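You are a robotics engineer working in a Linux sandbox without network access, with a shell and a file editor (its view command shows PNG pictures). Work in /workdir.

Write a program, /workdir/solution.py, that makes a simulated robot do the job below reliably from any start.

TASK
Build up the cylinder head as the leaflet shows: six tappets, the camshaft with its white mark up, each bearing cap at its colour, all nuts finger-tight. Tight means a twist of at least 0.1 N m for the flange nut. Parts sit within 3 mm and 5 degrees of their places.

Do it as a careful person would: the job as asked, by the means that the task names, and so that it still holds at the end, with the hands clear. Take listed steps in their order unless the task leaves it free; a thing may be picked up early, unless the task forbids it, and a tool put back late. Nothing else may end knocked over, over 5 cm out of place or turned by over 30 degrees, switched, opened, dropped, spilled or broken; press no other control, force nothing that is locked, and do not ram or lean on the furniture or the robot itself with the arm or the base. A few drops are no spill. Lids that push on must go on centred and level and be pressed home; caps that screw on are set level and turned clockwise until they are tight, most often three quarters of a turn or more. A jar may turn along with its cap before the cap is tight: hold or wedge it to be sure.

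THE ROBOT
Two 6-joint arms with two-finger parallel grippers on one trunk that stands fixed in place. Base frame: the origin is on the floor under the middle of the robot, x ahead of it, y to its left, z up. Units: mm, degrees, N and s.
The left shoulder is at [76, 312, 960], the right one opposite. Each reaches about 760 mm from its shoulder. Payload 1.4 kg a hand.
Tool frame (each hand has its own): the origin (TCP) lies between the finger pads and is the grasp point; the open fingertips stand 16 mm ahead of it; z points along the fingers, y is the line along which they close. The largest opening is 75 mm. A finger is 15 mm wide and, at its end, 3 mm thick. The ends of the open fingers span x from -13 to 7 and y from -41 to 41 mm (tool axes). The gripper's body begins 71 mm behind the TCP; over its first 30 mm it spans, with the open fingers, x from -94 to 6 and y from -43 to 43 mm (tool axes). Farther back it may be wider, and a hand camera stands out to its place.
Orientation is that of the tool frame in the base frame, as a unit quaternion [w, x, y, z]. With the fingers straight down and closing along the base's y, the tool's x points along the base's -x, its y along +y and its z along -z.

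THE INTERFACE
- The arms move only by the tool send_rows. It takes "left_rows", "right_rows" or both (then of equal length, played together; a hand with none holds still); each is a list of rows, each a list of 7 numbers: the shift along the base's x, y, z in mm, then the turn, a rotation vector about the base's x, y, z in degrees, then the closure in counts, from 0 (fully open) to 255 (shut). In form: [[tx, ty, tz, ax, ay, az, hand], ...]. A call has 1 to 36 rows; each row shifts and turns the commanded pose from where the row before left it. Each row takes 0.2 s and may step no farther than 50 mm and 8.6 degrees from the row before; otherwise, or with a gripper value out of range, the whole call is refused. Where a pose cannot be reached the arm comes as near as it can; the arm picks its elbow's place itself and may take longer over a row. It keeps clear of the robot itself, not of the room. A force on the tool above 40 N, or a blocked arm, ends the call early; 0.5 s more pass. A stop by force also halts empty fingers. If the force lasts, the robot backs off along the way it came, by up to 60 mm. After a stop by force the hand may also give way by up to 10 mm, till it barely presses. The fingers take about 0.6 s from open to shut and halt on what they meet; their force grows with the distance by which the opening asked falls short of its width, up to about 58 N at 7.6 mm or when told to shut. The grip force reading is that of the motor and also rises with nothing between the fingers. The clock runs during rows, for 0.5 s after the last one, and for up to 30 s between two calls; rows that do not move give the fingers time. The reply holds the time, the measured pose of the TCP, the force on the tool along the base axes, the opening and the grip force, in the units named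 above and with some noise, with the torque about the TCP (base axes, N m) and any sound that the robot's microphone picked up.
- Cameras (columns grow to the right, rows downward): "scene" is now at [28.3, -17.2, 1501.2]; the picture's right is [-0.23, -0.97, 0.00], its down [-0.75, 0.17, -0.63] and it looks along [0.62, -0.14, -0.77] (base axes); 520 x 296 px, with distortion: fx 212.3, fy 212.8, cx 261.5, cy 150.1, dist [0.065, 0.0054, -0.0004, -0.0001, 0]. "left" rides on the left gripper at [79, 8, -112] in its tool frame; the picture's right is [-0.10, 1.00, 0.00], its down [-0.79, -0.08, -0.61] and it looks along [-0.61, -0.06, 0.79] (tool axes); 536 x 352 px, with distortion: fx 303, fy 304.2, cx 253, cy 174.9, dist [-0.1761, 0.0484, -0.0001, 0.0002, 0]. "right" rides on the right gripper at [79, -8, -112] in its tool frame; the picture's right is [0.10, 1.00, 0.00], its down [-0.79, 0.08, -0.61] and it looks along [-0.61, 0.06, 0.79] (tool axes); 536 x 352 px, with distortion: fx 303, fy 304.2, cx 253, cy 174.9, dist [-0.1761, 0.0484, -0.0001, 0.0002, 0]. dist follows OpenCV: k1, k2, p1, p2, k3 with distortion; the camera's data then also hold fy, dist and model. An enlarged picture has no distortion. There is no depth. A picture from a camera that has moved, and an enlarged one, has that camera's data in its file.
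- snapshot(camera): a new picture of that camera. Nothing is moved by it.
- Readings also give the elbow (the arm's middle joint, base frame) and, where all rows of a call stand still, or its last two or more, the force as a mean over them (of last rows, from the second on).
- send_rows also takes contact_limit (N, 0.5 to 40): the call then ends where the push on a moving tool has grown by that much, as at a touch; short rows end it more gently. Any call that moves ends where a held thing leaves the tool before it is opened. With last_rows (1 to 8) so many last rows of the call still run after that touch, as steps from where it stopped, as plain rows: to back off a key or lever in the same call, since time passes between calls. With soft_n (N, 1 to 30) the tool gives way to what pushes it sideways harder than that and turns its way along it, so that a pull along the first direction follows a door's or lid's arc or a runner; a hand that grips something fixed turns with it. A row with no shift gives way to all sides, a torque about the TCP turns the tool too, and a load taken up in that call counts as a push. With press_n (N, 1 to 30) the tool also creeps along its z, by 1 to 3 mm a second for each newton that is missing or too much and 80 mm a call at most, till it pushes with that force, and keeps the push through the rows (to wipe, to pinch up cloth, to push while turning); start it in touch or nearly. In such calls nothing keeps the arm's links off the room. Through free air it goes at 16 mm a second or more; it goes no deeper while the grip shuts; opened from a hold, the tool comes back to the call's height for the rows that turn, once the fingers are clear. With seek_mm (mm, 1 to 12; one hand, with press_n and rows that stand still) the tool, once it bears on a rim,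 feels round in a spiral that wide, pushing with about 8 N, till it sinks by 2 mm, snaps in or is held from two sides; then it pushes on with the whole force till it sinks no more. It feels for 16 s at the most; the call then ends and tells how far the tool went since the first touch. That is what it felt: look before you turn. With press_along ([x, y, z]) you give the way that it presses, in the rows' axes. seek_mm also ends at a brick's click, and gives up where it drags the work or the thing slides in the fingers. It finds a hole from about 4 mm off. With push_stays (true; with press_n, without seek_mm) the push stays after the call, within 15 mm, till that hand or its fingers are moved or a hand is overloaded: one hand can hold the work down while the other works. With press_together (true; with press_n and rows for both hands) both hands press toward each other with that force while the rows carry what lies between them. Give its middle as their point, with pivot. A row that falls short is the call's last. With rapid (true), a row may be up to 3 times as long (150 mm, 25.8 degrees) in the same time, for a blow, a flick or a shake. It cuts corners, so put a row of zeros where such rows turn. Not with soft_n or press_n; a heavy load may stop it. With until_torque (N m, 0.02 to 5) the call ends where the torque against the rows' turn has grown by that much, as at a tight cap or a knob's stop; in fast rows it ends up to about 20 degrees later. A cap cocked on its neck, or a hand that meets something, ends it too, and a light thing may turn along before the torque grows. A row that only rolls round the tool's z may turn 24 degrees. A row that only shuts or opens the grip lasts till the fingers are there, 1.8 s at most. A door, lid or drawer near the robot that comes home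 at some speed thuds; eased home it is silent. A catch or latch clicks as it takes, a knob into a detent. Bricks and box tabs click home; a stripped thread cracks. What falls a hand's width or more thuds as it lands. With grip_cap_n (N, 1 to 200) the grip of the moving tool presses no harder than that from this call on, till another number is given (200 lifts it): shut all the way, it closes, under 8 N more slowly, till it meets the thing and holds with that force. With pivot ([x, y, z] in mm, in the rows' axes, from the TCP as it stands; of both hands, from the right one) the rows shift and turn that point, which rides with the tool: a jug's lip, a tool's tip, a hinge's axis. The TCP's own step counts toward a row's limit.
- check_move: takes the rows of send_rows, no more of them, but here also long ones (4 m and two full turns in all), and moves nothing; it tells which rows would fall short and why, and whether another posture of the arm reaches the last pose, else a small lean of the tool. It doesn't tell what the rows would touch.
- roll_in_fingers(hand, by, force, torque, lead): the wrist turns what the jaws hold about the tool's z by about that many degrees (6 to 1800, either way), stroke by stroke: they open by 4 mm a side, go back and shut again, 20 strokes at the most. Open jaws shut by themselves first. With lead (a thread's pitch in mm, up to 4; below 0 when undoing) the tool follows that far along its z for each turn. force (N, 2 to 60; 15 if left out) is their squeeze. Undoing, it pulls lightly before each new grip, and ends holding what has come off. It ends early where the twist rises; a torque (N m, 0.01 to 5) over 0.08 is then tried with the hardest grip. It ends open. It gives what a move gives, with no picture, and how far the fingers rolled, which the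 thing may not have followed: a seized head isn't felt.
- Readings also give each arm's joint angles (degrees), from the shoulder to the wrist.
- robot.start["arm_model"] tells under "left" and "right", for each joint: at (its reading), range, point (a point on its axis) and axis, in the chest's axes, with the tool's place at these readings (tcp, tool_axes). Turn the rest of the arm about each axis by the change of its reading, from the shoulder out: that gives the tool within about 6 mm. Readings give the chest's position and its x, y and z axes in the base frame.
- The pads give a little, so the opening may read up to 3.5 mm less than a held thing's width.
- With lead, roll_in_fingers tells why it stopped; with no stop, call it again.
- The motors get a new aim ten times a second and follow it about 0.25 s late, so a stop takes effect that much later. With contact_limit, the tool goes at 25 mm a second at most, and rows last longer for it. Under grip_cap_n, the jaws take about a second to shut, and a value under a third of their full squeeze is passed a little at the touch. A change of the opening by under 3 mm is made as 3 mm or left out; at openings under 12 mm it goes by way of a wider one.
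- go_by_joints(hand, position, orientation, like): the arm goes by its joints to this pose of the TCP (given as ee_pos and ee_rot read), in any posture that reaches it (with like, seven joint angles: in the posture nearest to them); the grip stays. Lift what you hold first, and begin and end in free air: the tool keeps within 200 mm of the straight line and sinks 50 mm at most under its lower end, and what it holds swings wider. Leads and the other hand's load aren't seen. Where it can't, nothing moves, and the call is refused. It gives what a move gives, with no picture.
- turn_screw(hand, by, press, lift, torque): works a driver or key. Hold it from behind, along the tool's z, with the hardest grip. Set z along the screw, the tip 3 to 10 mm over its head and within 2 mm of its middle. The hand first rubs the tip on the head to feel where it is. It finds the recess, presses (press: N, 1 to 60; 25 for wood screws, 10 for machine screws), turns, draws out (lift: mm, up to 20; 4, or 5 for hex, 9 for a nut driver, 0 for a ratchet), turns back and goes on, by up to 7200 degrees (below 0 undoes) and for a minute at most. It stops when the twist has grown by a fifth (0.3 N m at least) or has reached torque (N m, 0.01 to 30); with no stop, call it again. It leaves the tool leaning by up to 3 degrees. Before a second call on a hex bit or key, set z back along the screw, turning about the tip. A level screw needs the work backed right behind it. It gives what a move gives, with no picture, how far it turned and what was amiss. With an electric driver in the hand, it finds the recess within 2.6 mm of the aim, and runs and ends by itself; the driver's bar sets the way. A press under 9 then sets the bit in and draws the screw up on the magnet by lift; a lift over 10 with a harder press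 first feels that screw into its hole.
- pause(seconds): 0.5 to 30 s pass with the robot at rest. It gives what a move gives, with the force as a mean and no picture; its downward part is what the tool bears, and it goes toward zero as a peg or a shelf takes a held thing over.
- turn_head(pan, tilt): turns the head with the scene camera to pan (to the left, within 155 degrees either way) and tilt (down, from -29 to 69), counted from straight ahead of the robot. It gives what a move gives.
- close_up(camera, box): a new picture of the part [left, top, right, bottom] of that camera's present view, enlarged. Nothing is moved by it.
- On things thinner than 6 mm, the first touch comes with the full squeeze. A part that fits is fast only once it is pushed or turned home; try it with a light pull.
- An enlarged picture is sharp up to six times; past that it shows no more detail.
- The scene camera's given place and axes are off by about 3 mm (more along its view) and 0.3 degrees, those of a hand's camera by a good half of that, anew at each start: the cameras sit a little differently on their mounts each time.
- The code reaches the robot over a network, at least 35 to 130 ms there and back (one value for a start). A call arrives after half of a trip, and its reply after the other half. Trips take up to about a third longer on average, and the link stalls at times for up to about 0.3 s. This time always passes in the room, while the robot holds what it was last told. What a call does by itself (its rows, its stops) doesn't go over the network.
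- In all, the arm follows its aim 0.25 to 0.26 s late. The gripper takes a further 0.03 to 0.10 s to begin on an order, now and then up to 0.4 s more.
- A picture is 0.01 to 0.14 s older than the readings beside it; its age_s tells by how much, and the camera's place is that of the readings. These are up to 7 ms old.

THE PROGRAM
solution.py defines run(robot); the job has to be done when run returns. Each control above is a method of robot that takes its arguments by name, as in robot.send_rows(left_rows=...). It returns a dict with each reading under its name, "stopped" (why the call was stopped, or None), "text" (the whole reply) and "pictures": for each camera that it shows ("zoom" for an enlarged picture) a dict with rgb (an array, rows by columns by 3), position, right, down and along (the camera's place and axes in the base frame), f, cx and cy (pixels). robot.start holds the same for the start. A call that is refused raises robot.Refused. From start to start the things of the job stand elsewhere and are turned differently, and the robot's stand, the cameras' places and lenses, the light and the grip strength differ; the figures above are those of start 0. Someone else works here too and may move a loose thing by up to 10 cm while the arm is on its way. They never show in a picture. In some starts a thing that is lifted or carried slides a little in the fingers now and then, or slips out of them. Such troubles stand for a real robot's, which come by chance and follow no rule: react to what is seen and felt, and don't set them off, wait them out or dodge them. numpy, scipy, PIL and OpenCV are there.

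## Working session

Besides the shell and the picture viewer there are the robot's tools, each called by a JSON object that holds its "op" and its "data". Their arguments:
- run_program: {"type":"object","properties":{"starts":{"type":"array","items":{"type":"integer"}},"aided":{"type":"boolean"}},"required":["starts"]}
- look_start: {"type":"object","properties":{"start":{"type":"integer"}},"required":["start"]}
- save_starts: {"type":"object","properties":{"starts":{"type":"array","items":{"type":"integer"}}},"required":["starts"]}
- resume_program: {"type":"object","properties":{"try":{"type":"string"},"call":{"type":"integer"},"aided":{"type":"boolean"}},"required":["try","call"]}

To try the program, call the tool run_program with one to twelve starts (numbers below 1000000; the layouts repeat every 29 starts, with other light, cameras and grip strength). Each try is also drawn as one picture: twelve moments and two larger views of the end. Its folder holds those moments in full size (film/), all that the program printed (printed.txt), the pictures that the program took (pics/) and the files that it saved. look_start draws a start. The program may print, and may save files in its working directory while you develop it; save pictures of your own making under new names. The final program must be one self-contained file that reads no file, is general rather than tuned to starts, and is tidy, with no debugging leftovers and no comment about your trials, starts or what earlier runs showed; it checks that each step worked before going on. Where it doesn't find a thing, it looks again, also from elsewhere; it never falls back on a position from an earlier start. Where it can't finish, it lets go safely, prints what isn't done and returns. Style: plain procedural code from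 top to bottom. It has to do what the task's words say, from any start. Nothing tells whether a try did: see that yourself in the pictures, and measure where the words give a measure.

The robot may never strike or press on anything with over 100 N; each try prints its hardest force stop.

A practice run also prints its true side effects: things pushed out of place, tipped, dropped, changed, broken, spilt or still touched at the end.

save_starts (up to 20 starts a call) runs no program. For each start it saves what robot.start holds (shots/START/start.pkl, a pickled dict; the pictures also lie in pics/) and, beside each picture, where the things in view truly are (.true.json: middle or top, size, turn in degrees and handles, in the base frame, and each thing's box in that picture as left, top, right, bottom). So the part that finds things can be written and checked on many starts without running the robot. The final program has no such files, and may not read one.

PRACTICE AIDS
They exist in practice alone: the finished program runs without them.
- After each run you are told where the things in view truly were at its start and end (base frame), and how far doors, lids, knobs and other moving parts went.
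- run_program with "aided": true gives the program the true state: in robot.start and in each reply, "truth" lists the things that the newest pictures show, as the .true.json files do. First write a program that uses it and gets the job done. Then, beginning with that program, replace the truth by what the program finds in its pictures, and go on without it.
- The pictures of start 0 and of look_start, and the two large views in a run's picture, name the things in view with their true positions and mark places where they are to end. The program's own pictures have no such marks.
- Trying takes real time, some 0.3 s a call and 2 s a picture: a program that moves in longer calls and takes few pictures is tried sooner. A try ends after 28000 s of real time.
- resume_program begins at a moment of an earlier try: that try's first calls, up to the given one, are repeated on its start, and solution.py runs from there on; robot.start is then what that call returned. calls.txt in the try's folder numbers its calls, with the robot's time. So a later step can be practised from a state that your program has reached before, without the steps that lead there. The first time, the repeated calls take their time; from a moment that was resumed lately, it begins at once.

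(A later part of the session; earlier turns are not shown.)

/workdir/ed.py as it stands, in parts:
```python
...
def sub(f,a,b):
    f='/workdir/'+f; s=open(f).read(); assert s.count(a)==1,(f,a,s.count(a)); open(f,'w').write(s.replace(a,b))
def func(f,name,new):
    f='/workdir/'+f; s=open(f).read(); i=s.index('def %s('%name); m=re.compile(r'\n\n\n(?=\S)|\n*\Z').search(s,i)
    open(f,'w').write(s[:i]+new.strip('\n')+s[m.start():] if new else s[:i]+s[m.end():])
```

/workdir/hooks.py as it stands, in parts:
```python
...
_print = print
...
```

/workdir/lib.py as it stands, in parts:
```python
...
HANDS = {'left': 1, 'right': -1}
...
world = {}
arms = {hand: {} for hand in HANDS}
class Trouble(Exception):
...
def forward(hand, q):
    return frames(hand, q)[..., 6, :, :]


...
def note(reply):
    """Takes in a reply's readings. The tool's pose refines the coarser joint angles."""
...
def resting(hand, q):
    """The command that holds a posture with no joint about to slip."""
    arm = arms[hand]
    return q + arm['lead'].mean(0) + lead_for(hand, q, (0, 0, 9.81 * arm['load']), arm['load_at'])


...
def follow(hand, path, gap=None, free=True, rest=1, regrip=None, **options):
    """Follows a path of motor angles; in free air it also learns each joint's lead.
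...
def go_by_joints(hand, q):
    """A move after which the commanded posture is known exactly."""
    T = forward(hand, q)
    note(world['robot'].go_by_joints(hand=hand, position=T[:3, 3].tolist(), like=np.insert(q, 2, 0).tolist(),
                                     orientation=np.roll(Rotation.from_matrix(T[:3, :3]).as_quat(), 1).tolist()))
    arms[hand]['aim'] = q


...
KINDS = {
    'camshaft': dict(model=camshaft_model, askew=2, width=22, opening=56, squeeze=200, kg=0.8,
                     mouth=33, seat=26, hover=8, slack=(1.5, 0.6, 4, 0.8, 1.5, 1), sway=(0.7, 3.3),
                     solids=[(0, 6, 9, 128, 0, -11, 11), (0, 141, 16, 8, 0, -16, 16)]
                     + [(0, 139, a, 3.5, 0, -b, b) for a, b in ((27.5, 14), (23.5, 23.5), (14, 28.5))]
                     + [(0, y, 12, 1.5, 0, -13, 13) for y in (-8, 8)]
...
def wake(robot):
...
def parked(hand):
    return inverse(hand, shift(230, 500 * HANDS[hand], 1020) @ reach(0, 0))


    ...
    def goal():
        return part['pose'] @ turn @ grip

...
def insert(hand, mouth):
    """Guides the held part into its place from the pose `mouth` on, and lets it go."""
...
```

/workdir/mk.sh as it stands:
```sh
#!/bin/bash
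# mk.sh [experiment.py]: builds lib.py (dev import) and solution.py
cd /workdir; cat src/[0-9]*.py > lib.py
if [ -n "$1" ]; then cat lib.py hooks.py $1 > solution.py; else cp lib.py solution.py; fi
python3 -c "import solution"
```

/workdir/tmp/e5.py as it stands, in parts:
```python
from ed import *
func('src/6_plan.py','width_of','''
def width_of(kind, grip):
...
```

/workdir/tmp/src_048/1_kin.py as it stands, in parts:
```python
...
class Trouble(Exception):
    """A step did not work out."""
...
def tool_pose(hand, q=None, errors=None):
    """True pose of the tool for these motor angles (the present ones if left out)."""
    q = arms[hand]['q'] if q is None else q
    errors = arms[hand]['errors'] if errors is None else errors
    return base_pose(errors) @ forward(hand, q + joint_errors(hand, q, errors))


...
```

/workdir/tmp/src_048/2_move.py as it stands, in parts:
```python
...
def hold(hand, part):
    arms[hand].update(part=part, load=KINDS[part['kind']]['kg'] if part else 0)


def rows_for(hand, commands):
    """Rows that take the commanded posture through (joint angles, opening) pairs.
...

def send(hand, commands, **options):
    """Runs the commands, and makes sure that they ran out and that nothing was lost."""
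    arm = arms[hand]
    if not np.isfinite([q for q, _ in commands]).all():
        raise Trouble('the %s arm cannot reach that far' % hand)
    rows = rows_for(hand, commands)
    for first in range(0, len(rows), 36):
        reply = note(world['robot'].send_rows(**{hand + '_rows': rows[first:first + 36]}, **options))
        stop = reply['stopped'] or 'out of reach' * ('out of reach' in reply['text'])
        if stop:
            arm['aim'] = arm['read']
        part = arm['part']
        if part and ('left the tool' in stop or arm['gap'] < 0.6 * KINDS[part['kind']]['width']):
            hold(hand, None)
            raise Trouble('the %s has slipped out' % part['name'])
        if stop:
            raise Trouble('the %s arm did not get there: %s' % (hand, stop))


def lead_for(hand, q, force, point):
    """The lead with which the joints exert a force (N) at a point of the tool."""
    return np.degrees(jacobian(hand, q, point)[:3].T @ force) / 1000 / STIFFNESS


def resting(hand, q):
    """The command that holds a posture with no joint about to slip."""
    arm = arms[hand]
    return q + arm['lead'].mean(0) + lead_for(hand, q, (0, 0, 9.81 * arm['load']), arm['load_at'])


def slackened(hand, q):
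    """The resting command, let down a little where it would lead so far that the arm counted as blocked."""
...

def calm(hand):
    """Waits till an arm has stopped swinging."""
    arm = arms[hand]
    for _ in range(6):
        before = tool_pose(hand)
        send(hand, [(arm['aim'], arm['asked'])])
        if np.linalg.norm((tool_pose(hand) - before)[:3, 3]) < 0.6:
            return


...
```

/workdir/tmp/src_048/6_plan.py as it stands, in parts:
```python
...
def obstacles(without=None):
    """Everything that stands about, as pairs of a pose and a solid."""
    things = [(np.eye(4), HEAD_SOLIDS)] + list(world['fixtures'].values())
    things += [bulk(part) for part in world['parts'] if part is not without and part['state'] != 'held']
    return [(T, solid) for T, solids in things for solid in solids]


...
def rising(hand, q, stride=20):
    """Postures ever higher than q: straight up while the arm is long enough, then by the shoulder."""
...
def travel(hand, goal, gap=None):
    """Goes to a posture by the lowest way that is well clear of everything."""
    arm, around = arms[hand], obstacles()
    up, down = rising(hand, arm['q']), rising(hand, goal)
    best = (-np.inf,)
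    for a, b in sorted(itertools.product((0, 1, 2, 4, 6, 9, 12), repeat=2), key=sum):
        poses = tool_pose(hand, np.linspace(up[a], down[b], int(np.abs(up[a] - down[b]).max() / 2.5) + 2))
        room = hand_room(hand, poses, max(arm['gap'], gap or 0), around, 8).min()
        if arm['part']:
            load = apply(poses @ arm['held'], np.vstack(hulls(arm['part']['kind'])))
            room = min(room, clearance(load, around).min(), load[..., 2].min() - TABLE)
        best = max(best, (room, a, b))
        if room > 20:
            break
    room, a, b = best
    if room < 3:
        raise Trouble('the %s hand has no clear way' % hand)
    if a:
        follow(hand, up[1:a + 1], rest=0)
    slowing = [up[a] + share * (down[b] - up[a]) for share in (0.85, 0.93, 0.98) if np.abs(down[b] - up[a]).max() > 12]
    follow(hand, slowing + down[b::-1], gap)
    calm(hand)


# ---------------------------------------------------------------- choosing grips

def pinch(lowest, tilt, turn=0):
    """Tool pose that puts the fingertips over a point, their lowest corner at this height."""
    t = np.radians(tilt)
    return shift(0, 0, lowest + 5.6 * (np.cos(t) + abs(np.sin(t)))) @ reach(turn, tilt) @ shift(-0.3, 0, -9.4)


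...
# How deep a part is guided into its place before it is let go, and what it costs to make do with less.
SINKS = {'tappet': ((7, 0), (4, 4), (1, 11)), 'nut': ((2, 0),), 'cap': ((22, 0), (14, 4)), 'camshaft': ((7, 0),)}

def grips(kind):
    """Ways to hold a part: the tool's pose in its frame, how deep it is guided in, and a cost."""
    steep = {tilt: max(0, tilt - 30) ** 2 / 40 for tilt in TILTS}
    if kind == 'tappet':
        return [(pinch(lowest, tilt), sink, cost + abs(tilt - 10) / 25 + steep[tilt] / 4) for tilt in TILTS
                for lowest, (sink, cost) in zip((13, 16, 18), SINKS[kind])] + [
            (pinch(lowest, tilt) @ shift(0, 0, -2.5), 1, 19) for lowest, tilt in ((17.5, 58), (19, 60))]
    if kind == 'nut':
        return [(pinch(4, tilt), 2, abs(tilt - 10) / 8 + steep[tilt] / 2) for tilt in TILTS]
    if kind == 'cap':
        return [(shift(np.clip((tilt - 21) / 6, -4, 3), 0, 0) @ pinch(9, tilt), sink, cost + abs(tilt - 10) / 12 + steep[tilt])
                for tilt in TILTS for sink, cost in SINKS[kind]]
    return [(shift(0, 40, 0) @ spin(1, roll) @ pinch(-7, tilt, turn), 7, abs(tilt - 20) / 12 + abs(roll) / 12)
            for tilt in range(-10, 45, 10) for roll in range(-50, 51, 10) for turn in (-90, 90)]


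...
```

```bash
cd /workdir && sed -n 1,44p src/4_models.py; sed -n 100,148p src/4_models.py; sed -n 186,228p src/4_models.py
```

```text
# ---------------------------------------------------------------- the things' shapes

BEARINGS = {'red': 80, 'yellow': 0, 'blue': -80}
BORES = (100, 60, 20, -20, -60, -100)
STUD_X, STUD_TOP, POST_TOP = 24, 57.25, 25.9
# Sections of a finger: z, back x, front x, thickness.
FINGER = ((15, -5.4, 6, 3), (4, -15.2, 6, 4.1), (-6, -24.1, 6, 5.9), (-14, -31.3, 6, 8.2), (-28, -43.7, 6.5, 13.9),
          (-50, -62, 8, 22), (-70, -80, 8, 26))


def head_model(eye):
    edges, boxes = [], [(-50, -127, -62, 50, 127, -1.5)]
    for y in BEARINGS.values():
        edges += [rectangle((-52.64, y - 9.05, 4.87), (-46, y + 9.05, 4.87), 3),
                  rectangle((-33.33, y - 6.92, 9.27), (-33.33, y + 6.92, 23.43), 2.5)]
        boxes.append((-15, y - 6, 0, 15, y + 6, 16))
        for s in (-1, 1):
            stud = (s * STUD_X, y)
            edges += [flanks(stud, 3.89, 28, 55, eye, 8),
                      arc((*stud, STUD_TOP), 2.85, 6, bearing(eye, stud) + 180, 160),
                      rectangle((s * 15.2, y - 8.93, POST_TOP), (s * 33, y + 8.93, POST_TOP), 4.3)]
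            edges += [segment((s * x, y + side, 2), (s * x, y + side, 25), 4) for x in (15.2, 32.9) for side in (-8.55, 8.55)]
            boxes += [(s * 15, y - 8.8, 0, s * 33, y + 8.8, POST_TOP), (s * STUD_X - 3, y - 3, 0, s * STUD_X + 3, y + 3, 56)]
        port = [arc((0, 9.22 * s, 0), 13, 6, 90 * s, 175) for s in (-1, 1)]
        port += [segment((13 * s, -9.22 * s, 0), (13 * s, 9.22 * s, 0), 5) for s in (-1, 1)]
        port = moved(shift(-55.74, y, -40.1) @ spin(1, 90), np.vstack(port))
        port[:, 0] += 3.45 * ((np.cross(port[:, 3:], (1, 0, 0)) * (eye - port[:, :3])).sum(1) < 0)
        edges.append(port)
    for y in BORES:
        near, steep = bearing(eye, (0, y)), eye[2] > np.hypot(eye[0], eye[1] - y)
        edges += [arc((0, y, 0), 13.18, 16, near + 180, 180),
                  arc((0, y, 0), 13.18, 12, near, 160) if steep else arc((0, y, 1), 14.2, 10, near, 90)]
    plate = rectangle((-69.74, -159.56, -82.3), (69.74, 159.56, -82.3), 13)
    plate[:, 2] -= 5.7 * ((np.cross(plate[:, 3:], (0, 0, 1)) * (eye - plate[:, :3])).sum(1) > 0)
    for s in (-1, 1):
        edges += [arc((57.9 * s, y, -81.3), 7.81, 10) for y in (-147.8, 147.8)]
        edges += [segment((50.64 * s, y, -60), (50.64 * s, y, -12), 6) for y in (-127.74, 127.74)]
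        edges += [segment((-44, 127.9 * s, z), (44, 127.9 * s, z), 10) for z in (0, -62.7)]
        edges.append(rectangle((45.34 * s, -127.9, 4.53), (53.83 * s, 127.9, 4.53), 11))
        boxes.append((45.4 * s, -127.9, -4, 53.7 * s, 127.9, 4.3))
    edges = [in_sight(np.vstack(edges + [plate]), eye, boxes + fitted_boxes())]
    for part in fitted():
    for s in (-1, 1):
        edges.append(moved(shift(0, 6 * s, 0) @ spin(0, 90), arc((0, 0, 0), 11.6, 10, 90, 170)))
        for z in faces:
            edges += [arc((STUD_X * s, 0, z), 4.31, 16), segment(((14.9 if z else 11.6) * s, -6, z), ((14.9 if z else 11.6) * s, 6, z), 6)]
        if 18 not in faces and s * eye[1] > abs(eye[0]):
            edges.append(segment((-14, 6 * s, 18), (14, 6 * s, 18), 14))
        if faces or s * eye[0] > 0:
            edges += [segment((x * s, -7, z), (x * s, 7, z), 10) for x, z in ((32.8, 18), (33.1, 0.2))]
        edges += [segment((17 * s, y, z), (31 * s, y, z), 6) for y in (-9.1, 9.1) for z in (0.2, 18)]
        for x, y in itertools.product((-7, 7), repeat=2):
            sides = flanks((STUD_X * s + x, y), 2.1, 2, 16, eye, 4 if faces else 14)
            edges.append(sides[((sides[:, :2] - (STUD_X * s + x, y)) * (x, y) > -1).all(1)])
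    return in_sight(np.vstack(edges), eye, [(-33, -9.3, 0, -15, 9.3, 18), (15, -9.3, 0, 33, 9.3, 18), (-15, -6, 0, 15, 6, 18)])


def camshaft_model(eye):
    """The camshaft along y, white mark up. It is drawn standing on end and then laid down."""
    lying = spin(0, -90)
    eye = apply(inv(lying), eye)
    lobe = np.vstack([arc((0, 0, 0), 14.75, 14, 180, 253), arc((14.6, 0, 0), 6.04, 4, 0, 107),
                      segment((8.8, -11.85, 0), (18.2, -4.85, 0), 4), segment((18.2, 4.85, 0), (8.8, 11.85, 0), 4)])
    tooth = polyline([(23.9, -3.07, 0), (27.4, 0, 0), (23.9, 3.07, 0)], 9)
    teeth = np.vstack([moved(spin(2, 360 / 22 * k - 90), tooth) for k in range(1, 22)])
    discs = [(moved(spin(2, nose), lobe), 14.75, y - 5.55, y + 5.55) for y, nose in zip(BORES, np.repeat((-90, 150, 30), 2))]
    discs += [(arc((0, 0, 0), r, 20), r, a, b) for r, a, b in ((13, 6.6, 9.4), (13, -9.4, -6.6), (16, 133, 149), (11, -122, 140))]
    discs.append((teeth, 24, 136.2, 142))
    edges = [flanks((0, 0), 11, -122, 133, eye, 60), rectangle((-3.55, -28.3, 135.6), (3.55, -28.3, 142.5), 1.7)]
    edges += [segment((x, -28.3, z), (x, -17, z), 5) for x in (-3.55, 3.55) for z in (135.6, 142.5)]
    for rim, _, low, high in discs:
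        front = (np.cross(rim[:, 3:], (0, 0, 1)) * (eye - rim[:, :3])).sum(1) > 0
        edges += [moved(shift(0, 0, z), rim[front | (s * (eye[2] - z) > 0)]) for z, s in ((low, -1), (high, 1))]
    edges = in_sight(np.vstack(edges), eye, [(-3.55, -28.3, 135.6, 3.55, -14, 142.5)])
    for _, radius, low, high in discs:
        edges = past_disc(edges, eye, radius, low, high)
    return moved(lying, edges)


# A solid is an upright block with rounded corners: x, y, half length, half width, radius, bottom, top.
HEAD_SOLIDS = [(0, 0, 54, 128, 0, TABLE, 0), (0, 0, 70, 160, 0, TABLE, PLATE)] + [
    (58 * s, y, 0, 0, 8, TABLE, PLATE + 7) for s in (-1, 1) for y in (-148, 148)] + [
    (49.6 * s, 0, 4.3, 128, 0, 0, 4.6) for s in (-1, 1)] + [
    (x * s, y, *shape) for y in BEARINGS.values() for s in (-1, 1) for x, *shape in (
        (STUD_X, 0, 0, 3.9, 0, STUD_TOP), (STUD_X, 8.9, 8.9, 0, 0, POST_TOP), (12, 3, 6, 0, 0, POST_TOP), (4.5, 4.5, 6, 0, 0, 18))]
LEAFLET_SOLIDS = [(100 + 0.29 * z, 0, 100 - 0.29 * z, 213, 0, 0, z + 11) for z in range(0, 263, 11)]
CRADLE_SOLIDS = [(0, 0, 22, 100, 0, 0, 9), (0, 80, 22, 6, 0, 0, 34), (0, -80, 22, 6, 0, 0, 34)]
ROBOT_SOLIDS = [(0, 0, 172, 500, 0, 0, 860), (60, 300, 0, 0, 60, 0, 1000), (60, -300, 0, 0, 60, 0, 1000)]
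# askew: doubt about a found part's turn; width: where it is gripped; opening, squeeze: of the fingers, to take it;
# mouth, seat: its height as it starts into its place, and in it; hover: how far over the mouth it is lined up;
# slack: how well, along and about each axis; sway: how hard it is worked in along x and y.

def fitted_boxes(without=None):
    """Boxes round the parts that already sit on the head."""
    return [(*(part['pose'][:3, 3] + (x - a - r, y - b - r, bottom)), *(part['pose'][:3, 3] + (x + a + r, y + b + r, top)))
            for part in fitted() if part is not without for x, y, a, b, r, bottom, top in KINDS[part['kind']]['solids']]


def hulls(kind, margin=0.0):
    """For each solid of a part, points on its outline."""
    return [np.vstack([arc((x + i * a, y + j * b, z), r + margin, 12 if r else 4)[:, :3]
                       for i in (-1, 1) for j in (-1, 1) for z in (bottom - margin, top + margin)])
            for x, y, a, b, r, bottom, top in KINDS[kind]['solids']]


def hull(kind):
    return np.vstack(hulls(kind))


def rests(kind):
    """The ways in which a small part may lie on a level face, its middle over the origin."""
    ways = []
    for tipped in (0, 101 if kind == 'nut' else 90, 180):
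        T = spin(0, tipped) @ shift(-middle(kind, np.eye(4)))
        turns = range(0, 360, 15) if tipped % 180 else {'tappet': (0,), 'nut': (0, 20, 40), 'cap': range(0, 180, 12)}[kind]
        ways += [shift(0, 0, -apply(T, hull(kind))[:, 2].min()) @ spin(2, turn) @ T for turn in turns]
    return ways


def stands(part):
    return lean(part['pose']) < 12


def floor_of(kind, T):
    return apply(T, hull(kind))[:, 2].min()


def bulk(part):
    """A part's pose and solids; a block round it if it is not upright."""
    if stands(part):
        return part['pose'], KINDS[part['kind']]['solids']
    points = apply(part['pose'], hull(part['kind']))
    (x, y), (length, width), turn = cv2.minAreaRect(points[:, :2].astype(np.float32))
    return shift(x, y, 0) @ spin(2, turn), [(0, 0, length / 2, width / 2, 0, points[:, 2].min(), points[:, 2].max())]
```

```bash
cd /workdir && sed -n 95,211p src/3_see.py
```

```text
def in_sight(edges, eye, boxes):
    """Leaves out the points that lie behind boxes, each given by two opposite corners."""
    boxes, points = np.array(boxes, float), edges[:, None, :3]
    ray = eye - points
    ray = np.where(np.abs(ray) < 1e-6, 1e-6, ray) / np.linalg.norm(ray, axis=2, keepdims=True)
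    a = (np.minimum(boxes[:, :3], boxes[:, 3:]) + 0.3 - points) / ray
    b = (np.maximum(boxes[:, :3], boxes[:, 3:]) - 0.3 - points) / ray
    enter, leave = np.minimum(a, b).max(2), np.maximum(a, b).min(2)
    return edges[~((leave > np.maximum(enter, 0) + 0.5) & (leave > 2.5)).any(1)]


def past_disc(edges, eye, radius, low, high):
    """Leaves out the points that lie behind a disc round the z axis."""
    at, ray = edges[:, :3], eye - edges[:, :3] + 1e-6
    enter, leave = np.sort(((low + 0.3, high - 0.3) - at[:, 2:]) / ray[:, 2:], 1).clip(0).T
    nearest = np.clip(-(at * ray)[:, :2].sum(1) / (ray[:, :2] ** 2).sum(1), enter, leave)
    return edges[(leave == 0) | (np.linalg.norm((at + nearest[:, None] * ray)[:, :2], axis=1) > radius - 0.3)]


def outline_in(view, model, T):
    """A model's points that a view shows, with their image places and edge normals."""
    to_camera = inv(view['pose']) @ T
    edges = model(inv(to_camera)[:3, 3])
    seen = moved(to_camera, edges)
    uv = pixels(view, seen[:, :3])
    along = pixels(view, seen[:, :3] + 0.1 * seen[:, 3:]) - uv
    length = np.linalg.norm(along, axis=1)
    size = np.array(view['barred'].shape[::-1])
    ok = (seen[:, 2] > 20) & (uv > 4).all(1) & (uv < size - 5).all(1) & (length * seen[:, 2] > 0.012 * view['f'])
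    ok[ok] = view['barred'][uv[ok, 1].astype(int), uv[ok, 0].astype(int)] == 0
    return edges[ok, :3], uv[ok], along[ok, ::-1] * (-1, 1) / length[ok, None]


def sample(image, uv):
    uv = uv.astype(np.float32)
    return cv2.remap(image, uv[..., 0], uv[..., 1], cv2.INTER_LINEAR, borderMode=cv2.BORDER_REPLICATE)


def edges_near(view, uv, normal, reach_px):
    """The four strongest edges across each point: their offsets and how much each counts."""
    offsets = np.arange(-reach_px - 1, reach_px + 1.01, 0.5)
    across = uv[:, None] + offsets[:, None] * normal[:, None]
    profile = sum(sample(view['smooth'], across + k * normal[:, None, ::-1] * (1, -1)) for k in (-1.5, 0, 1.5)) / 3
    slope = np.linalg.norm(profile[:, 2:] - profile[:, :-2], axis=2)
    a, b, c = slope[:, :-2], slope[:, 1:-1], slope[:, 2:]
    strength = np.where((b >= c) & (b > a) & (b > 0.01), b, 0)
    offsets = offsets[2:-2] + 0.25 * (a - c) / np.minimum(a - 2 * b + c, -1e-9)
    best = np.argsort(-strength, 1)[:, :4]
    strength = np.take_along_axis(strength, best, 1)
    return (np.where(strength > 0, np.take_along_axis(offsets, best, 1), 0),
            strength / (strength + 0.03) * np.sqrt(strength / (strength[:, :1] + 1e-9)))


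def fit(views, model, start, doubt, T=None, blurs=(3, 1.7, 1), edge_error=0.0):
    """Draws a model onto the edges in the views, from pose T, held to `start` by `doubt`.

    Returns the pose, its covariance and the share of the outline that lies on edges."""
    T = start if T is None else T
    prior, information, support = inv(doubt), inv(doubt), 0.0
    for blur in blurs:
        found = []
        for view in views:
            points, uv, normal = outline_in(view, model, T)
            if len(points) > 3:
                offsets, worth = edges_near(view, uv, normal, int(2 * blur + 1.5))
                found.append((view, points, normal, (uv * normal).sum(1)[:, None] + offsets, worth))
        if not found:
            return T, doubt, 0.0
        for _ in range(4):
            information, pull, weights = prior, -prior @ six(inv(start) @ T), []
            for view, points, normal, targets, worth in found:
                to_camera = inv(view['pose']) @ T
                seen = apply(to_camera, points)
                misses = targets - (pixels(view, seen) * normal).sum(1)[:, None]
                votes = worth * np.exp(-0.5 * (misses / blur) ** 2)
                miss, weight = misses[np.arange(len(votes)), votes.argmax(1)], votes.max(1)
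                slope = np.c_[normal, -(normal * seen[:, :2]).sum(1) / seen[:, 2]] * view['f'] / seen[:, 2:] @ to_camera[:3, :3]
                J = np.c_[slope, np.radians(np.cross(points, slope))]
                sure = weight / (blur ** 2 + (edge_error * view['f'] / seen[:, 2]) ** 2)
                information = information + J.T * sure @ J
                pull = pull + J.T @ (sure * miss)
                weights.append(weight)
            T = T @ pose(np.linalg.solve(information, pull))
        support = np.concatenate(weights).mean()
    return T, inv(information), support


def likely_places(view, model, T, within, count):
    """Slides a model's outline over a view by up to `within` mm; the best poses."""
    points, uv, normal = outline_in(view, model, T)
    if len(points) < 8:
        return []
    scale = view['f'] / np.median(apply(inv(view['pose']) @ T, points)[:, 2])
    stride = max(1.5, within * scale / 22)
    soft = cv2.GaussianBlur(view['smooth'], (0, 0), 0.7 * stride)
    grid = np.arange(-within * scale, within * scale + stride, stride)
    slides = np.stack(np.meshgrid(grid, grid), -1).reshape(-1, 2)
    thin = slice(None, None, len(points) // 200 + 1)
    at, across = uv[thin, None] + slides, stride * normal[thin, None]
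    slope = np.linalg.norm(sample(soft, at + across) - sample(soft, at - across), axis=2)
    score = (slope / (slope + 0.05)).mean(0).reshape(len(grid), -1)
    peaks = np.flatnonzero(score == cv2.dilate(score, np.ones((3, 3))))
    peaks = peaks[np.argsort(-score.flat[peaks])[:count]]
    return [shift(view['pose'][:3, :2] @ slides[k] / scale) @ T for k in peaks]


def find(views, model, start, doubt, within, variants=(np.eye(4),), count=3, blurs=(4, 2.5, 1.5, 1)):
    """Like fit, but searches first; `variants` are other attitudes to try."""
    tries = [T for variant in variants for T in likely_places(views[0], model, start @ variant, within, count)]
    fits = [fit(views, model, start, doubt, T, blurs) for T in tries]
    return max(fits, key=lambda result: result[2], default=(start, doubt, 0.0))


def spread(*deviations, about=np.eye(4)):
    """A covariance from deviations along and about the world's axes, for a thing at pose `about`."""
    A = np.kron(np.eye(2), about[:3, :3])
    return A.T @ np.diag(np.array(deviations, float) ** 2) @ A
```

```bash
cd /workdir && sed -n 1,95p src/1_kin.py | grep -v '^$' | head -90; cat exp_k.py; cat ed.py
```

```text
"""Builds up the cylinder head: six tappets, the camshaft, three bearing caps, six nuts.
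Places are given in the head's frame: origin in the middle of its deck, z up, y toward
the red bearing. A pose is a 4x4 matrix. Units are mm and degrees.
"""
import itertools
from collections import Counter
import cv2
import numpy as np
from scipy.spatial.transform import Rotation
HANDS = {'left': 1, 'right': -1}
TABLE, PLATE = -88.0, -82.0
LOW = np.array([-148, -88, 22, -88, 2, -118.0])
HIGH = np.array([173, 118, 175, 88, 178, 118.0])
OPEN = 75.0
world = {}
arms = {hand: {} for hand in HANDS}
class Trouble(Exception):
    """A step did not work out."""
# ---------------------------------------------------------------- poses
def shift(x, y=None, z=None):
    T = np.eye(4)
    T[:3, 3] = x if y is None else (x, y, z)
    return T
def spin(axis, degrees):
    """Turn about a coordinate axis; an array of angles gives an array of poses."""
    a = np.radians(degrees)
    i, j = (axis + 1) % 3, (axis + 2) % 3
    T = np.zeros(np.shape(a) + (4, 4))
    T[..., axis, axis] = T[..., 3, 3] = 1
    T[..., i, i] = T[..., j, j] = np.cos(a)
    T[..., j, i] = np.sin(a)
    T[..., i, j] = -np.sin(a)
    return T
def pose(six):
    """Pose from a shift and a rotation vector."""
    T = shift(six[:3])
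    T[:3, :3] = cv2.Rodrigues(np.radians(np.array(six[3:], float)))[0]
    return T
def six(T):
    """Shift and rotation vector of a pose."""
    return np.r_[T[:3, 3], Rotation.from_matrix(T[:3, :3]).as_rotvec(degrees=True)]
def step_between(A, B):
    """Shift and turn from pose A to pose B, along the outer frame's axes."""
    return np.r_[B[:3, 3] - A[:3, 3], six(B @ inv(A))[3:]]
def inv(T):
    return np.linalg.inv(T)
def apply(T, points):
    return np.asarray(points, float) @ np.swapaxes(T[..., :3, :3], -1, -2) + (
        T[..., None, :3, 3] if np.ndim(points) > 1 else T[..., :3, 3])
def heading(T):
    return np.degrees(np.arctan2(T[1, 0], T[0, 0]))
def lean(T):
    """How far a pose's z axis is from upright."""
    return np.degrees(np.arccos(np.clip(T[..., 2, 2], -1, 1)))
def wrap(degrees, period=360):
    return (degrees + period / 2) % period - period / 2
def reach(azimuth, tilt):
    """Tool orientation: fingers down, then tilted toward the azimuth; they close level."""
    return spin(2, azimuth) @ spin(1, 180 - np.asarray(tilt, float))
# ---------------------------------------------------------------- kinematics
def frames(hand, q):
    """Poses of the six joints and the tool in the base frame."""
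    s, q = HANDS[hand], np.asarray(q, float)
def run(robot):
    wake(robot)
    R=world['robot']
    for hand in HANDS: go_by_joints(hand, parked(hand))
    def go(h,cs):
        assert forward(h,np.array(cs))[:,2,3].min()>880
        rows=rows_for(h,[(c,75) for c in cs]); aim=arms[h]['aim']
        r=note(R.send_rows(**{h+'_rows':rows}))
        _print('B' if r['stopped'] else '-',(arms[h]['read']-aim).round(1)[1:4],end=' | ')
    A=np.array([4,66,26,35,78,-10.]); P=parked('right')
    def v(**k):
        q=A.copy()
        for n,x in k.items(): q[int(n[1])-1]=x
        return q
    for tag,h,S,E in (('plain','right',P,A),('left','left',P,v(j1=-15)),('to j1 -40','right',P,v(j1=-40)),('to j1 -15','right',P,v(j1=-15)),('j1 only','right',v(j1=-43),A),('no j1','right',np.r_[4,P[1:]],A),
                    ('j2 only','right',v(j2=20),A),('half','right',(P+A)/2,A),('last fifth','right',(P+4*A)/5,A),('high','right',P,v(j2=40,j4=61)),('plain','right',P,A)):
        _print(tag,end=': ')
        assert min(forward(h,S)[2,3],forward(h,E)[2,3])>880
        go_by_joints(h,S); note(R.pause(seconds=6)); go(h,list(np.linspace(S,E,26)[1:])+[E])
        for k in range(3): go(h,[arms[h]['aim']])
        _print(); go_by_joints(h,parked(h))
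import re
def sub(f,a,b):
    f='/workdir/'+f; s=open(f).read(); assert s.count(a)==1,(f,a,s.count(a)); open(f,'w').write(s.replace(a,b))
def func(f,name,new):
    f='/workdir/'+f; s=open(f).read(); i=s.index('def %s('%name); m=re.compile(r'\n\n\n(?=\S)|\n*\Z').search(s,i)
    open(f,'w').write(s[:i]+new.strip('\n')+s[m.start():] if new else s[:i]+s[m.end():])
```

```bash
cd /workdir && C=300 N=60 ./py dig.py 048_start196 | cut -c1-300 | head -30; grep -n "blocked" runs/04[18]*/log.txt | grep -v TROUBLE | sed 's/send_rows//' | cut -c1-260 | head -20
```

```text
# runs/048_start196
[37] tappet [68. 353.] -> [0. 100.] left az -10 tilt 45 cost 17 >az-90 s7 Lw | z-12.8
[68] tappet [-59. 326.] -> [0. 60.] left az 40 tilt 20 cost 43 >az-70 s4 Lw | z-8.9Lw P | z-12.4
[116] tappet [24. 270.] -> [0. 20.] left az -30 tilt 38 cost 20 >az-90 s7 L | z-12.2
[147] tappet [-74. 192.] -> [0. -20.] right az 40 tilt 45 cost 36 !![151]At the tappet: the right arm cannot reach that far | None
[165] tappet [-89. 249.] -> [0. -20.] left az 30 tilt 20 via [-163. 56.] cost 39 cpu 4 D
[183] tappet [-164. 58.] -> [0. -20.] right az 20 tilt 45 cost 33 >az70 s7 Lw | z-12.5
[220] tappet [19. 205.] -> [0. -60.] left az -10 tilt 38 cost 46 >az-50 s4 Lw | z-7.3Lw P | z-11.5
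[282] tappet [-20. 211.] -> [0. -100.] left az -60 tilt 30 via [-163. 1.] cost 29 cpu 4 D
[300] tappet [-160. 0.] -> [0. -100.] right az 140 tilt -20 cost 22 >az-90 s7 Lw | z-11.7
[344] camshaft [-167. -188.] -> [0. 0.] left az -99 tilt 20 cost 19 >az0 s7 Lw | z26.1 [0.7, -0.7, 26.1, -0.2, -0.9, -0.1]
[409] red cap [85. -351.] -> [0. 80.] right az 55 tilt 50 via [-163. 1.] cost 23 D
[428] red cap [-162. 5.] -> [0. 80.] left az 0 tilt 30 cost 12 >az0 s22 L | z26.5
[462] yellow cap [-23. -316.] -> [0. 0.] right az 86 tilt 30 via [-163. 1.] cost 25 D
[479] yellow cap [-163. 3.] -> [0. 0.] left az 0 tilt 38 cost 17 >az0 s22 L | z27.5
[517] blue cap [201. -231.] -> [0. 0.] right az 20 tilt 55 via [-163. 1.] cost 62 RESCUE
[517] blue cap [201. -231.] -> [0. -80.] right az 20 tilt 55 via [-163. 1.] cost 99 !![518]At the blue cap: the right arm did not get there: stopped in row 19 (right hand): the arm was blocked; the com !![519]While clearing away: the right arm did not get there: stopped in row 1 (right hand): the ar
[531] blue cap [201. -231.] -> [0. 0.] right az 20 tilt 55 via [-163. 1.] cost 74 RESCUE
[531] blue cap [201. -231.] -> [0. -80.] right az 20 tilt 55 via [-163. 1.] cost 112 !![532]At the blue cap: the right arm did not get there: stopped in row 19 (right hand): the arm was blocked; the com !![533]While clearing away: the right arm did not get there: stopped in row 1 (right hand): the a
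[545] blue cap [201. -231.] -> [0. 0.] right az 20 tilt 55 via [-163. 1.] cost 83 RESCUE
[545] blue cap [201. -231.] -> [0. -80.] right az 20 tilt 55 via [-163. 1.] cost 120 !![546]At the blue cap: the right arm did not get there: stopped in row 19 (right hand): the arm was blocked; the com !![547]While clearing away: the right arm did not get there: stopped in row 1 (right hand): the a
[666] blue cap [201. -231.] -> [0. 0.] right az 20 tilt 55 via [-163. 1.] cost 42 RESCUE
[666] blue cap [201. -231.] -> [0. -80.] right az 20 tilt 55 via [-163. 1.] cost 79 !![667]At the blue cap: the right arm did not get there: stopped in row 19 (right hand): the arm was blocked; the com !![670]While clearing away: the right arm did not get there: stopped in row 19 (right hand): the a
[678] blue cap [201. -231.] -> [0. 0.] right az 20 tilt 55 via [-163. 1.] cost 51 RESCUE
[678] blue cap [201. -231.] -> [0. -80.] right az 20 tilt 55 via [-163. 1.] cost 88 !![679]At the blue cap: the right arm did not get there: stopped in row 19 (right hand): the arm was blocked; the com !![682]While clearing away: the right arm did not get there: stopped in row 19 (right hand): the a
[690] blue cap [201. -231.] -> [0. 0.] right az 20 tilt 55 via [-163. 1.] cost 61 RESCUE
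[690] blue cap [201. -231.] -> [0. -80.] right az 20 tilt 55 via [-163. 1.] cost 98 !![691]At the blue cap: the right arm did not get there: stopped in row 19 (right hand): the arm was blocked; the com | None V V V V V V V V V V V V V V V !![798]At the blue cap: no blue cap is to be found | None
[811] blue cap [201. -231.] -> [0. 0.] right az 20 tilt 55 via [-163. 1.] cost 37 RESCUE
[811] blue cap [201. -231.] -> [0. -80.] right az 20 tilt 55 via [-163. 1.] cost 74 !![812]At the blue cap: the right arm did not get there: stopped in row 19 (right hand): the arm was blocked; the com !![815]While clearing away: the right arm did not get there: stopped in row 19 (right hand): the a
[823] blue cap [201. -231.] -> [0. 0.] right az 20 tilt 55 via [-163. 1.] cost 47 RESCUE
runs/041_start145/log.txt:853:443  {'right_rows': 17} t 727.3 ([618.6, -10.0, 880.1], [1.9, 0.2, -1.8], [-0.08, -0.11, 0.12], 21.6, 58.1, [27, 55, 0, 57, 29, 76, -68]) ['stops so far: 1', 'stopped in row 17 (right hand): the arm was blocked; the commanded pose
runs/041_start167/log.txt:958:495  {'right_rows': 17} t 852.8 ([739.9, -220.4, 791.9], [6.6, 0.8, 0.4], [-0.02, 0.02, 0.01], 74.9, 0.1, [7, 77, 0, 37, 15, 92, 1]) ['stops so far: 1', 'stopped in row 17 (right hand): the arm was blocked; the commanded pose is n
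runs/041_start167/log.txt:979:510  {'right_rows': 17} t 871.2 ([730.8, -219.0, 767.2], [4.8, 0.8, -0.4], [0.0, -0.02, -0.01], 74.9, 0.1, [7, 80, 0, 33, 19, 92, 1]) ['stops so far: 2', 'stopped in row 17 (right hand): the arm was blocked; the commanded pose is 
runs/041_start167/log.txt:1000:525  {'right_rows': 17} t 889.6 ([734.3, -220.6, 773.7], [3.5, 0.6, -0.3], [0.0, 0.01, -0.01], 74.9, 0.0, [7, 80, 0, 34, 18, 92, 1]) ['stops so far: 3', 'stopped in row 17 (right hand): the arm was blocked; the commanded pose is 
runs/041_start167/log.txt:1231:659  {'right_rows': 17} t 1084.8 ([734.7, -218.0, 778.2], [4.2, 0.3, -1.0], [0.03, -0.02, -0.02], 74.9, 0.1, [8, 79, 0, 35, 18, 93, 1]) ['stops so far: 4', 'stopped in row 17 (right hand): the arm was blocked; the commanded pose 
runs/041_start167/log.txt:1252:674  {'right_rows': 17} t 1102.9 ([733.9, -221.6, 776.2], [3.0, -0.1, -0.2], [0.01, -0.01, 0.03], 74.9, 0.0, [7, 79, 0, 35, 18, 93, 1]) ['stops so far: 5', 'stopped in row 17 (right hand): the arm was blocked; the commanded pose 
runs/041_start167/log.txt:1274:690  {'right_rows': 17} t 1122.0 ([735.7, -220.2, 772.0], [5.0, -0.1, -0.4], [0.02, 0.02, 0.0], 74.9, 0.1, [7, 80, 0, 33, 18, 93, 1]) ['stops so far: 6', 'stopped in row 17 (right hand): the arm was blocked; the commanded pose is
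runs/041_start167/log.txt:1498:816  {'right_rows': 17} t 1314.0 ([738.5, -222.3, 792.6], [4.3, 1.5, -0.5], [0.03, 0.0, 0.0], 74.9, 0.0, [7, 77, 0, 36, 16, 92, 1]) ['stops so far: 7', 'stopped in row 17 (right hand): the arm was blocked; the commanded pose is n
runs/041_start167/log.txt:1520:832  {'right_rows': 17} t 1333.0 ([733.7, -220.4, 771.9], [6.7, 0.0, 0.0], [-0.03, 0.13, 0.02], 74.9, 0.1, [7, 80, 0, 33, 19, 93, 1]) ['stops so far: 8', 'stopped in row 17 (right hand): the arm was blocked; the commanded pose is
runs/041_start167/log.txt:1542:848  {'right_rows': 17} t 1352.1 ([736.8, -222.5, 790.7], [4.0, 1.1, -0.6], [-0.01, 0.0, 0.0], 74.9, 0.1, [7, 77, 0, 37, 17, 93, 0]) ['stops so far: 9', 'stopped in row 17 (right hand): the arm was blocked; the commanded pose is 
runs/048_start196/log.txt:972:518  {'right_rows': 19} t 803.2 ([731.6, -222.7, 743.2], [7.6, -0.3, -2.7], [0.01, 0.08, 0.03], 75.0, 0.0, [4, 87, 0, 25, 22, 77, -10]) ['stops so far: 1', 'stopped in row 19 (right hand): the arm was blocked; the commanded pose i
runs/048_start196/log.txt:974:519  {'right_rows': 1} t 804.5 ([729.5, -223.2, 739.2], [4.9, -0.8, -2.5], [0.03, 0.08, -0.03], 75.0, 0.0, [4, 88, 0, 24, 23, 77, -10]) ['stops so far: 2', 'stopped in row 1 (right hand): the arm was blocked; the commanded pose is
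runs/048_start196/log.txt:976:520  {'right_rows': 1} t 805.7 ([724.0, -223.2, 725.7], [4.6, 0.8, -1.2], [0.0, 0.08, 0.03], 75.0, 0.0, [4, 89, 0, 22, 24, 77, -10]) ['stops so far: 3', 'stopped in row 1 (right hand): the arm was blocked; the commanded pose is no
runs/048_start196/log.txt:980:522  {'right_rows': 5} t 808.6 ([765.6, -221.6, 854.4], [-1.9, 0.5, 1.4], [-0.03, -0.04, -0.03], 75.0, 0.1, [4, 82, 0, 16, 24, 78, -10]) ['stops so far: 4', 'stopped in row 5 (right hand): the arm was blocked; the commanded pose i
runs/048_start196/log.txt:982:523  {'right_rows': 19} t 813.5 ([217.0, -495.7, 997.1], [-1.9, 1.8, -2.1], [-0.05, -0.06, 0.0], 75.0, 0.0, [-44, 3, 0, 98, 80, 91, -43]) ['stops so far: 5', 'stopped in row 19 (right hand): the arm was blocked; the commanded pose
runs/048_start196/log.txt:996:532  {'right_rows': 19} t 822.4 ([734.9, -223.4, 755.8], [9.4, 0.0, -2.6], [0.02, 0.04, 0.02], 75.0, 0.0, [4, 85, 0, 26, 22, 78, -10]) ['stops so far: 6', 'stopped in row 19 (right hand): the arm was blocked; the commanded pose is
runs/048_start196/log.txt:998:533  {'right_rows': 1} t 823.7 ([733.2, -223.8, 754.2], [6.8, 0.4, -1.2], [0.0, 0.07, 0.0], 75.0, 0.0, [4, 86, 0, 24, 23, 78, -10]) ['stops so far: 7', 'stopped in row 1 (right hand): the arm was blocked; the commanded pose is now
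runs/048_start196/log.txt:1000:534  {'right_rows': 1} t 824.9 ([727.7, -224.3, 740.7], [4.6, 0.7, -1.9], [-0.02, 0.09, 0.02], 75.0, 0.0, [4, 88, 0, 23, 24, 78, -10]) ['stops so far: 8', 'stopped in row 1 (right hand): the arm was blocked; the commanded pose is
runs/048_start196/log.txt:1005:537  {'right_rows': 19} t 832.2 ([231.0, -493.2, 1034.2], [-1.9, 2.7, -3.8], [-0.05, -0.03, 0.04], 75.0, 0.0, [-42, 2, 0, 90, 85, 89, -43]) ['stops so far: 9', 'stopped in row 19 (right hand): the arm was blocked; the commanded p
runs/048_start196/log.txt:1019:546  {'right_rows': 19} t 841.0 ([732.2, -224.2, 746.1], [2.5, -0.4, -1.9], [-0.04, 0.05, -0.02], 75.0, 0.1, [4, 89, 0, 19, 26, 77, -10]) ['stops so far: 10', 'stopped in row 19 (right hand): the arm was blocked; the commanded po
```

```bash
cd /workdir && cat > exp_k.py <<'E'
def run(robot):
    wake(robot)
    R=world['robot']
    for hand in HANDS: go_by_joints(hand, parked(hand))
    h='right'
    def leg(q,wait):
        assert forward(h,np.linspace(arms[h]['q'],q,12))[:,2,3].min()>880
        try: follow(h,[q]); s='-'
        except Trouble as t: s='B'
        zs=[forward(h,arms[h]['read'])[2,3]-forward(h,q)[2,3]]
        for k in range(wait):
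            note(R.pause(seconds=1)); zs.append(forward(h,arms[h]['read'])[2,3]-forward(h,q)[2,3])
        _print(s,np.round(zs).astype(int).tolist(),end=' | ')
        return s=='B'
    A=np.array([4,62,24,37,78,-10.]); P=parked('right')
    for shares,wait in (((),0),((0.5,),0),((0.5,),3),((0.35,0.7),0),((0.35,0.7),2),((0.5,0.85),3),((0.7,),3),((0.25,0.5,0.75),1)):
        for S,E in ((P,A),(A,P)):
            _print(shares,wait,'out' if S is P else 'back',end=': ')
            for share in shares: leg(S+share*(E-S),wait)
            if leg(E,5): go_by_joints(h,resting(h,E)); note(R.pause(seconds=3))
            _print()
        go_by_joints(h,P)
E
./mk.sh exp_k.py
```

```text
(no output)
```

{"op": "run_program", "data": {"starts": [196]}}

```text
start 196: the program ran to its end; ended at 315 s after 182 calls; force stops 0; side effects: none; picture: runs/056_start196/film.png
truly, at the start (base frame, mm): bucket tappet middle [451.0, 192.0, 752.0], turned 42.0 degrees; bucket tappet middle [436.0, 248.0, 752.0], turned -58.0 degrees; bucket tappet middle [466.0, 326.0, 752.0], turned -142.0 degrees; bucket tappet middle [545.0, 206.0, 752.0], turned 158.0 degrees; bucket tappet middle [549.0, 270.0, 752.0], turned -77.0 degrees; bucket tappet middle [593.0, 354.0, 752.0], turned -56.0 degrees; camshaft middle [360.0, -175.0, 775.0], turned -99.0 degrees; red-marked bearing cap middle [610.0, -351.0, 749.0], turned -35.0 degrees; yellow-marked bearing cap middle [503.0, -317.0, 749.0], turned -4.0 degrees; blue-marked bearing cap middle [726.0, -232.0, 749.0], turned 20.0 degrees; flange nut middle [324.0, 144.0, 745.0], turned -29.0 degrees; flange nut middle [320.0, 255.0, 745.0], turned 154.0 degrees; flange nut middle [339.0, 327.0, 745.0], turned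 -6.0 degrees; flange nut middle [298.0, 36.0, 745.0], turned -62.0 degrees; flange nut middle [496.0, 244.0, 745.0], turned 45.0 degrees; flange nut middle [338.0, 215.0, 745.0], turned -7.0 degrees
truly, at the end (base frame, mm): bucket tappet middle [451.0, 192.0, 752.0], turned 42.0 degrees; bucket tappet middle [436.0, 248.0, 752.0], turned -58.0 degrees; bucket tappet middle [466.0, 326.0, 752.0], turned -142.0 degrees; bucket tappet middle [545.0, 206.0, 752.0], turned 158.0 degrees; bucket tappet middle [549.0, 270.0, 752.0], turned -77.0 degrees; bucket tappet middle [593.0, 354.0, 752.0], turned -56.0 degrees; camshaft middle [360.0, -175.0, 775.0], turned -99.0 degrees; red-marked bearing cap middle [610.0, -351.0, 749.0], turned -35.0 degrees; yellow-marked bearing cap middle [503.0, -317.0, 749.0], turned -4.0 degrees; blue-marked bearing cap middle [726.0, -232.0, 749.0], turned 20.0 degrees; flange nut middle [324.0, 144.0, 745.0], turned -29.0 degrees; flange nut middle [320.0, 255.0, 745.0], turned 154.0 degrees; flange nut middle [339.0, 327.0, 745.0], turned -6.0 degrees; flange nut middle [298.0, 36.0, 745.0], turned -62.0 degrees; flange nut middle [338.0, 215.0, 745.0], turned -7.0 degrees
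() 0 out: B [-32, -34, -26, -26, -30, -29] | 
() 0 back: B [-4, -4, -4, -2, -2, -2] | 
(0.5,) 0 out: - [-5] | B [-45, -35, -30, -30, -34, -33] | 
(0.5,) 0 back: B [16] | B [-18, -18, -17, -17, -17, -17] | 
(0.5,) 3 out: - [-4, -4, -4, -4] | B [-35, -27, -26, -29, -29, -29] | 
(0.5,) 3 back: B [12, 8, 8, 10] | - [0, 0, 0, 0, 0, 0] | 
(0.35, 0.7) 0 out: - [-5] | - [9] | B [-39, -24, -24, -27, -27, -27] | 
(0.35, 0.7) 0 back: B [19] | B [-22] | - [4, 4, 4, 4, 5, 5] | 
(0.35, 0.7) 2 out: - [-3, -3, -3] | - [12, 8, 8] | B [-42, -25, -24, -27, -27, -27] | 
(0.35, 0.7) 2 back: B [18, 12, 12] | - [-7, -7, -7] | - [-6, -6, -6, -6, -6, -6] | 
(0.5, 0.85) 3 out: - [0, 1, 1, 1] | B [-3, -7, -7, -7] | - [-17, -22, -25, -25, -25, -25] | 
(0.5, 0.85) 3 back: B [13, 8, 8, 11] | - [0, 0, 0, 0] | - [1, 1, 1, 1, 1, 1] | 
(0.7,) 3 out: - [13, 13, 13, 12] | - [-11, -13, -13, -13, -13, -13] | 
(0.7,) 3 back: B [-7, -7, -5, -4] | - [10, 10, 10, 10, 10, 10] | 
(0.25, 0.5, 0.75) 1 out: - [-4, -4] | - [-2, -1] | - [15, 8] | - [-22, -21, -23, -21, -21, -21] | 
(0.25, 0.5, 0.75) 1 back: B [19, 12] | B [-27, -26] | - [10, 10] | - [8, 8, 8, 8, 8, 8] |
```

```bash
cd /workdir && cat > tmp/e1.py <<'E'
import sys; sys.path.insert(0,'/workdir')
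from ed import *
func('src/2_move.py','send','''
def send(hand, commands, **options):
    """Runs the commands, and makes sure that they ran out and that nothing was lost."""
    arm = arms[hand]
    if not np.isfinite([q for q, _ in commands]).all():
        raise Trouble('the %s arm cannot reach that far' % hand)
    rows = rows_for(hand, commands)
    for first in range(0, len(rows), 36):
        reply = note(world['robot'].send_rows(**{hand + '_rows': rows[first:first + 36]}, **options))
        stop = reply['stopped'] or 'out of reach' * ('out of reach' in reply['text'])
        if stop:
            wanted, arm['aim'] = arm['aim'], arm['read']
            if 'blocked' in stop and 'row %d ' % len(rows) in stop and arrives_after_all(hand, wanted):
                stop = ''
        part = arm['part']
        if part and ('left the tool' in stop or arm['gap'] < 0.6 * KINDS[part['kind']]['width']):
            hold(hand, None)
            raise Trouble('the %s has slipped out' % part['name'])
        if stop:
            raise Trouble('the %s arm did not get there: %s' % (hand, stop))


def arrives_after_all(hand, command):
    """Gives an arm that is told as blocked, though nothing pushes on it, the time to come to its command."""
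    arm = arms[hand]
    if np.linalg.norm(arm['force']) > 20:
        return False
    go_by_joints(hand, command)
    note(world['robot'].pause(seconds=4))
    return np.abs(resting(hand, arm['q']) - command).max() < 5
''')
func('src/2_move.py','calm','''
def calm(hand):
    """Waits till an arm has stopped swinging."""
    for _ in range(8):
        before = tool_pose(hand)
        note(world['robot'].pause(seconds=0.5))
        if np.linalg.norm((tool_pose(hand) - before)[:3, 3]) < 0.6:
            return
''')
sub('src/6_plan.py','''    """Goes to a posture by the lowest way that is well clear of everything."""
    arm, around = arms[hand], obstacles()
    up, down = rising(hand, arm['q']), rising(hand, goal)
''','''    """Goes to a posture by the lowest way that is well clear of everything.

    An arm that ends nearly stretched swings, so it comes to rest some way over its goal first."""
    arm, around, stretched = arms[hand], obstacles(), goal[2] < 45
    descent = rising(hand, goal, 10)[:4 * stretched + 1]
    up, down = rising(hand, arm['q']), rising(hand, descent[-1])
''')
sub('src/6_plan.py','''    follow(hand, slowing + down[b::-1], gap)
    calm(hand)
''','''    follow(hand, slowing + down[b::-1], gap)
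    calm(hand)
    if stretched:
        follow(hand, descent[-2::-1])
''')
sub('src/6_plan.py',"'nut': ((2, 0),)","'nut': ((5, 0),)")
sub('src/6_plan.py',"[(pinch(4, tilt), 2, abs","[(pinch(4, tilt), 5, abs")
E
python3 tmp/e1.py; cat tmp/r.py; sed -n 95,202p src/1_kin.py | grep -n "^def \|^[A-Z_]* =" 
```

```text
from tmp.feas import *
only=os.environ.get('K'); seeds=range(*map(int,os.environ.get('E','0,1').split(',')))
for s in map(int,sys.argv[1:]):
  for seed in seeds:
    setup(s); t0=time.time(); out=''
    rng=np.random.default_rng(seed+100*s)
    for h,a in arms.items():
        b=world['base']; world['base']=np.eye(4); m,c=first_errors(h); world['base']=b
        a['errors']=rng.multivariate_normal(m,c) if seed else m
        if seed in (1,2):
            a['errors']=m+c[3]/c[3,3]*(6 if seed==1 else -float(os.environ.get("O",6)))
    for kind,places in (('tappet',[(0,y) for y in BORES]),('camshaft',[(0,0)]),('cap',[(0,80),(0,0),(0,-80)]),('nut',[(x,y) for y in (0,80,-80) for x in (24,-24)])):
      out+=' '+kind[:3]+':'
      for pl in places:
        m=shift(*pl,KINDS[kind]['mouth']); o=' '
        ps=[p for p in world['parts'] if p['kind']==kind and p['state']=='loose']
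        if only and kind not in only:
            if ps: ps[0].update(state='fitted',pose=shift(*pl,KINDS[kind]['seat']),place=pl)
            continue
        for k in range(4):
          if not ps: o+='none'; break
          hid=[p for p in ps if p['pose'][0,3]>95 and abs(p['pose'][1,3])<100 or (kind=='tappet' and p.get('moves'))]; ps=hid or ps
          cost,*r=route(ps,m)
          if cost==np.inf: o+='FAIL%s'%[(*p['pose'][:2,3].round().tolist(),round(heading(p['pose']))) for p in ps]; p=ps[0]; p.update(pose=free_spots(p)[0],moves=1) if kind!='camshaft' else 0; continue
          p,h,turn,g,spots=r
          q=joints_for(h,p['pose']@turn@g)[2]
          o+='%s%d'%(h[0],tilt_of(g))+('[q%d]'%q if q<45 else '')+('R%d'%width_of(kind,g)[0] if spots and len(spots)==len(free_spots(p)) else '')
          if not spots:
            arms[h].update(part=p,held=inv(g)); T,sink=attitude_for(h,m); arms[h]['part']=None
            c=grip_costs(h,p,m,'fit',[(g,sink,0)])[0][0]
            o+='@%d'%heading(T)+('s%d'%sink if sink!=SINKS[kind][0][0] else '')+('(%d q%d)'%(c,joints_for(h,T@g)[2]) if c>10 else '')
            p.update(state='fitted',pose=shift(*pl,KINDS[kind]['seat']),place=pl); break
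          arms[h].update(part=p,held=inv(g)); p['state']='held'; T=landing(h,spots); arms[h]['part']=None
          p.update(pose=T if lean(T)>40 else shift(*T[:2,3],TABLE)@spin(2,heading(T)),moves=p.get('moves',0)+1,state='loose'); o+='>'
        if kind=='nut' and p['state']=='fitted':
            try: r=stroke_for(p); o+='/%d'%(r[2]-r[3])
            except Trouble as e: o+='/FAIL'
        out+=o
    print(s,HEADS[s],'e',seed,out,'%.0fs'%(time.time()-t0),flush=True)
12:def forward(hand, q):
16:def inverse(hand, T):
35:def joint_axes(hand, F):
41:def jacobian(hand, q, point=(0, 0, 0)):
48:def gravity_torques(hand, q, load):
64:ERROR_MEAN = np.r_[0, -0.5, -0.7, 0, 0, 0, 0, 0.075, 0.14, 0.3, 0.5, 0.5, 0, 0, 0, 0, -0.4, 0, np.zeros(12)]
65:ERROR_SPREAD = np.r_[0.8, 1, 1, 3, 2, 3, 0.01, 0.03, 0.04, 0.15, 0.3, 0.3, [25] * 3, [0.4] * 3,
67:LOCAL = slice(24, 30)
70:def joint_errors(hand, q, errors):
74:def base_pose(errors):
78:def tool_pose(hand, q=None, errors=None):
85:def first_errors(hand):
94:def camera_pose(hand, errors=None):
99:def joints_for(hand, T):
106:def joint_room(q):
```

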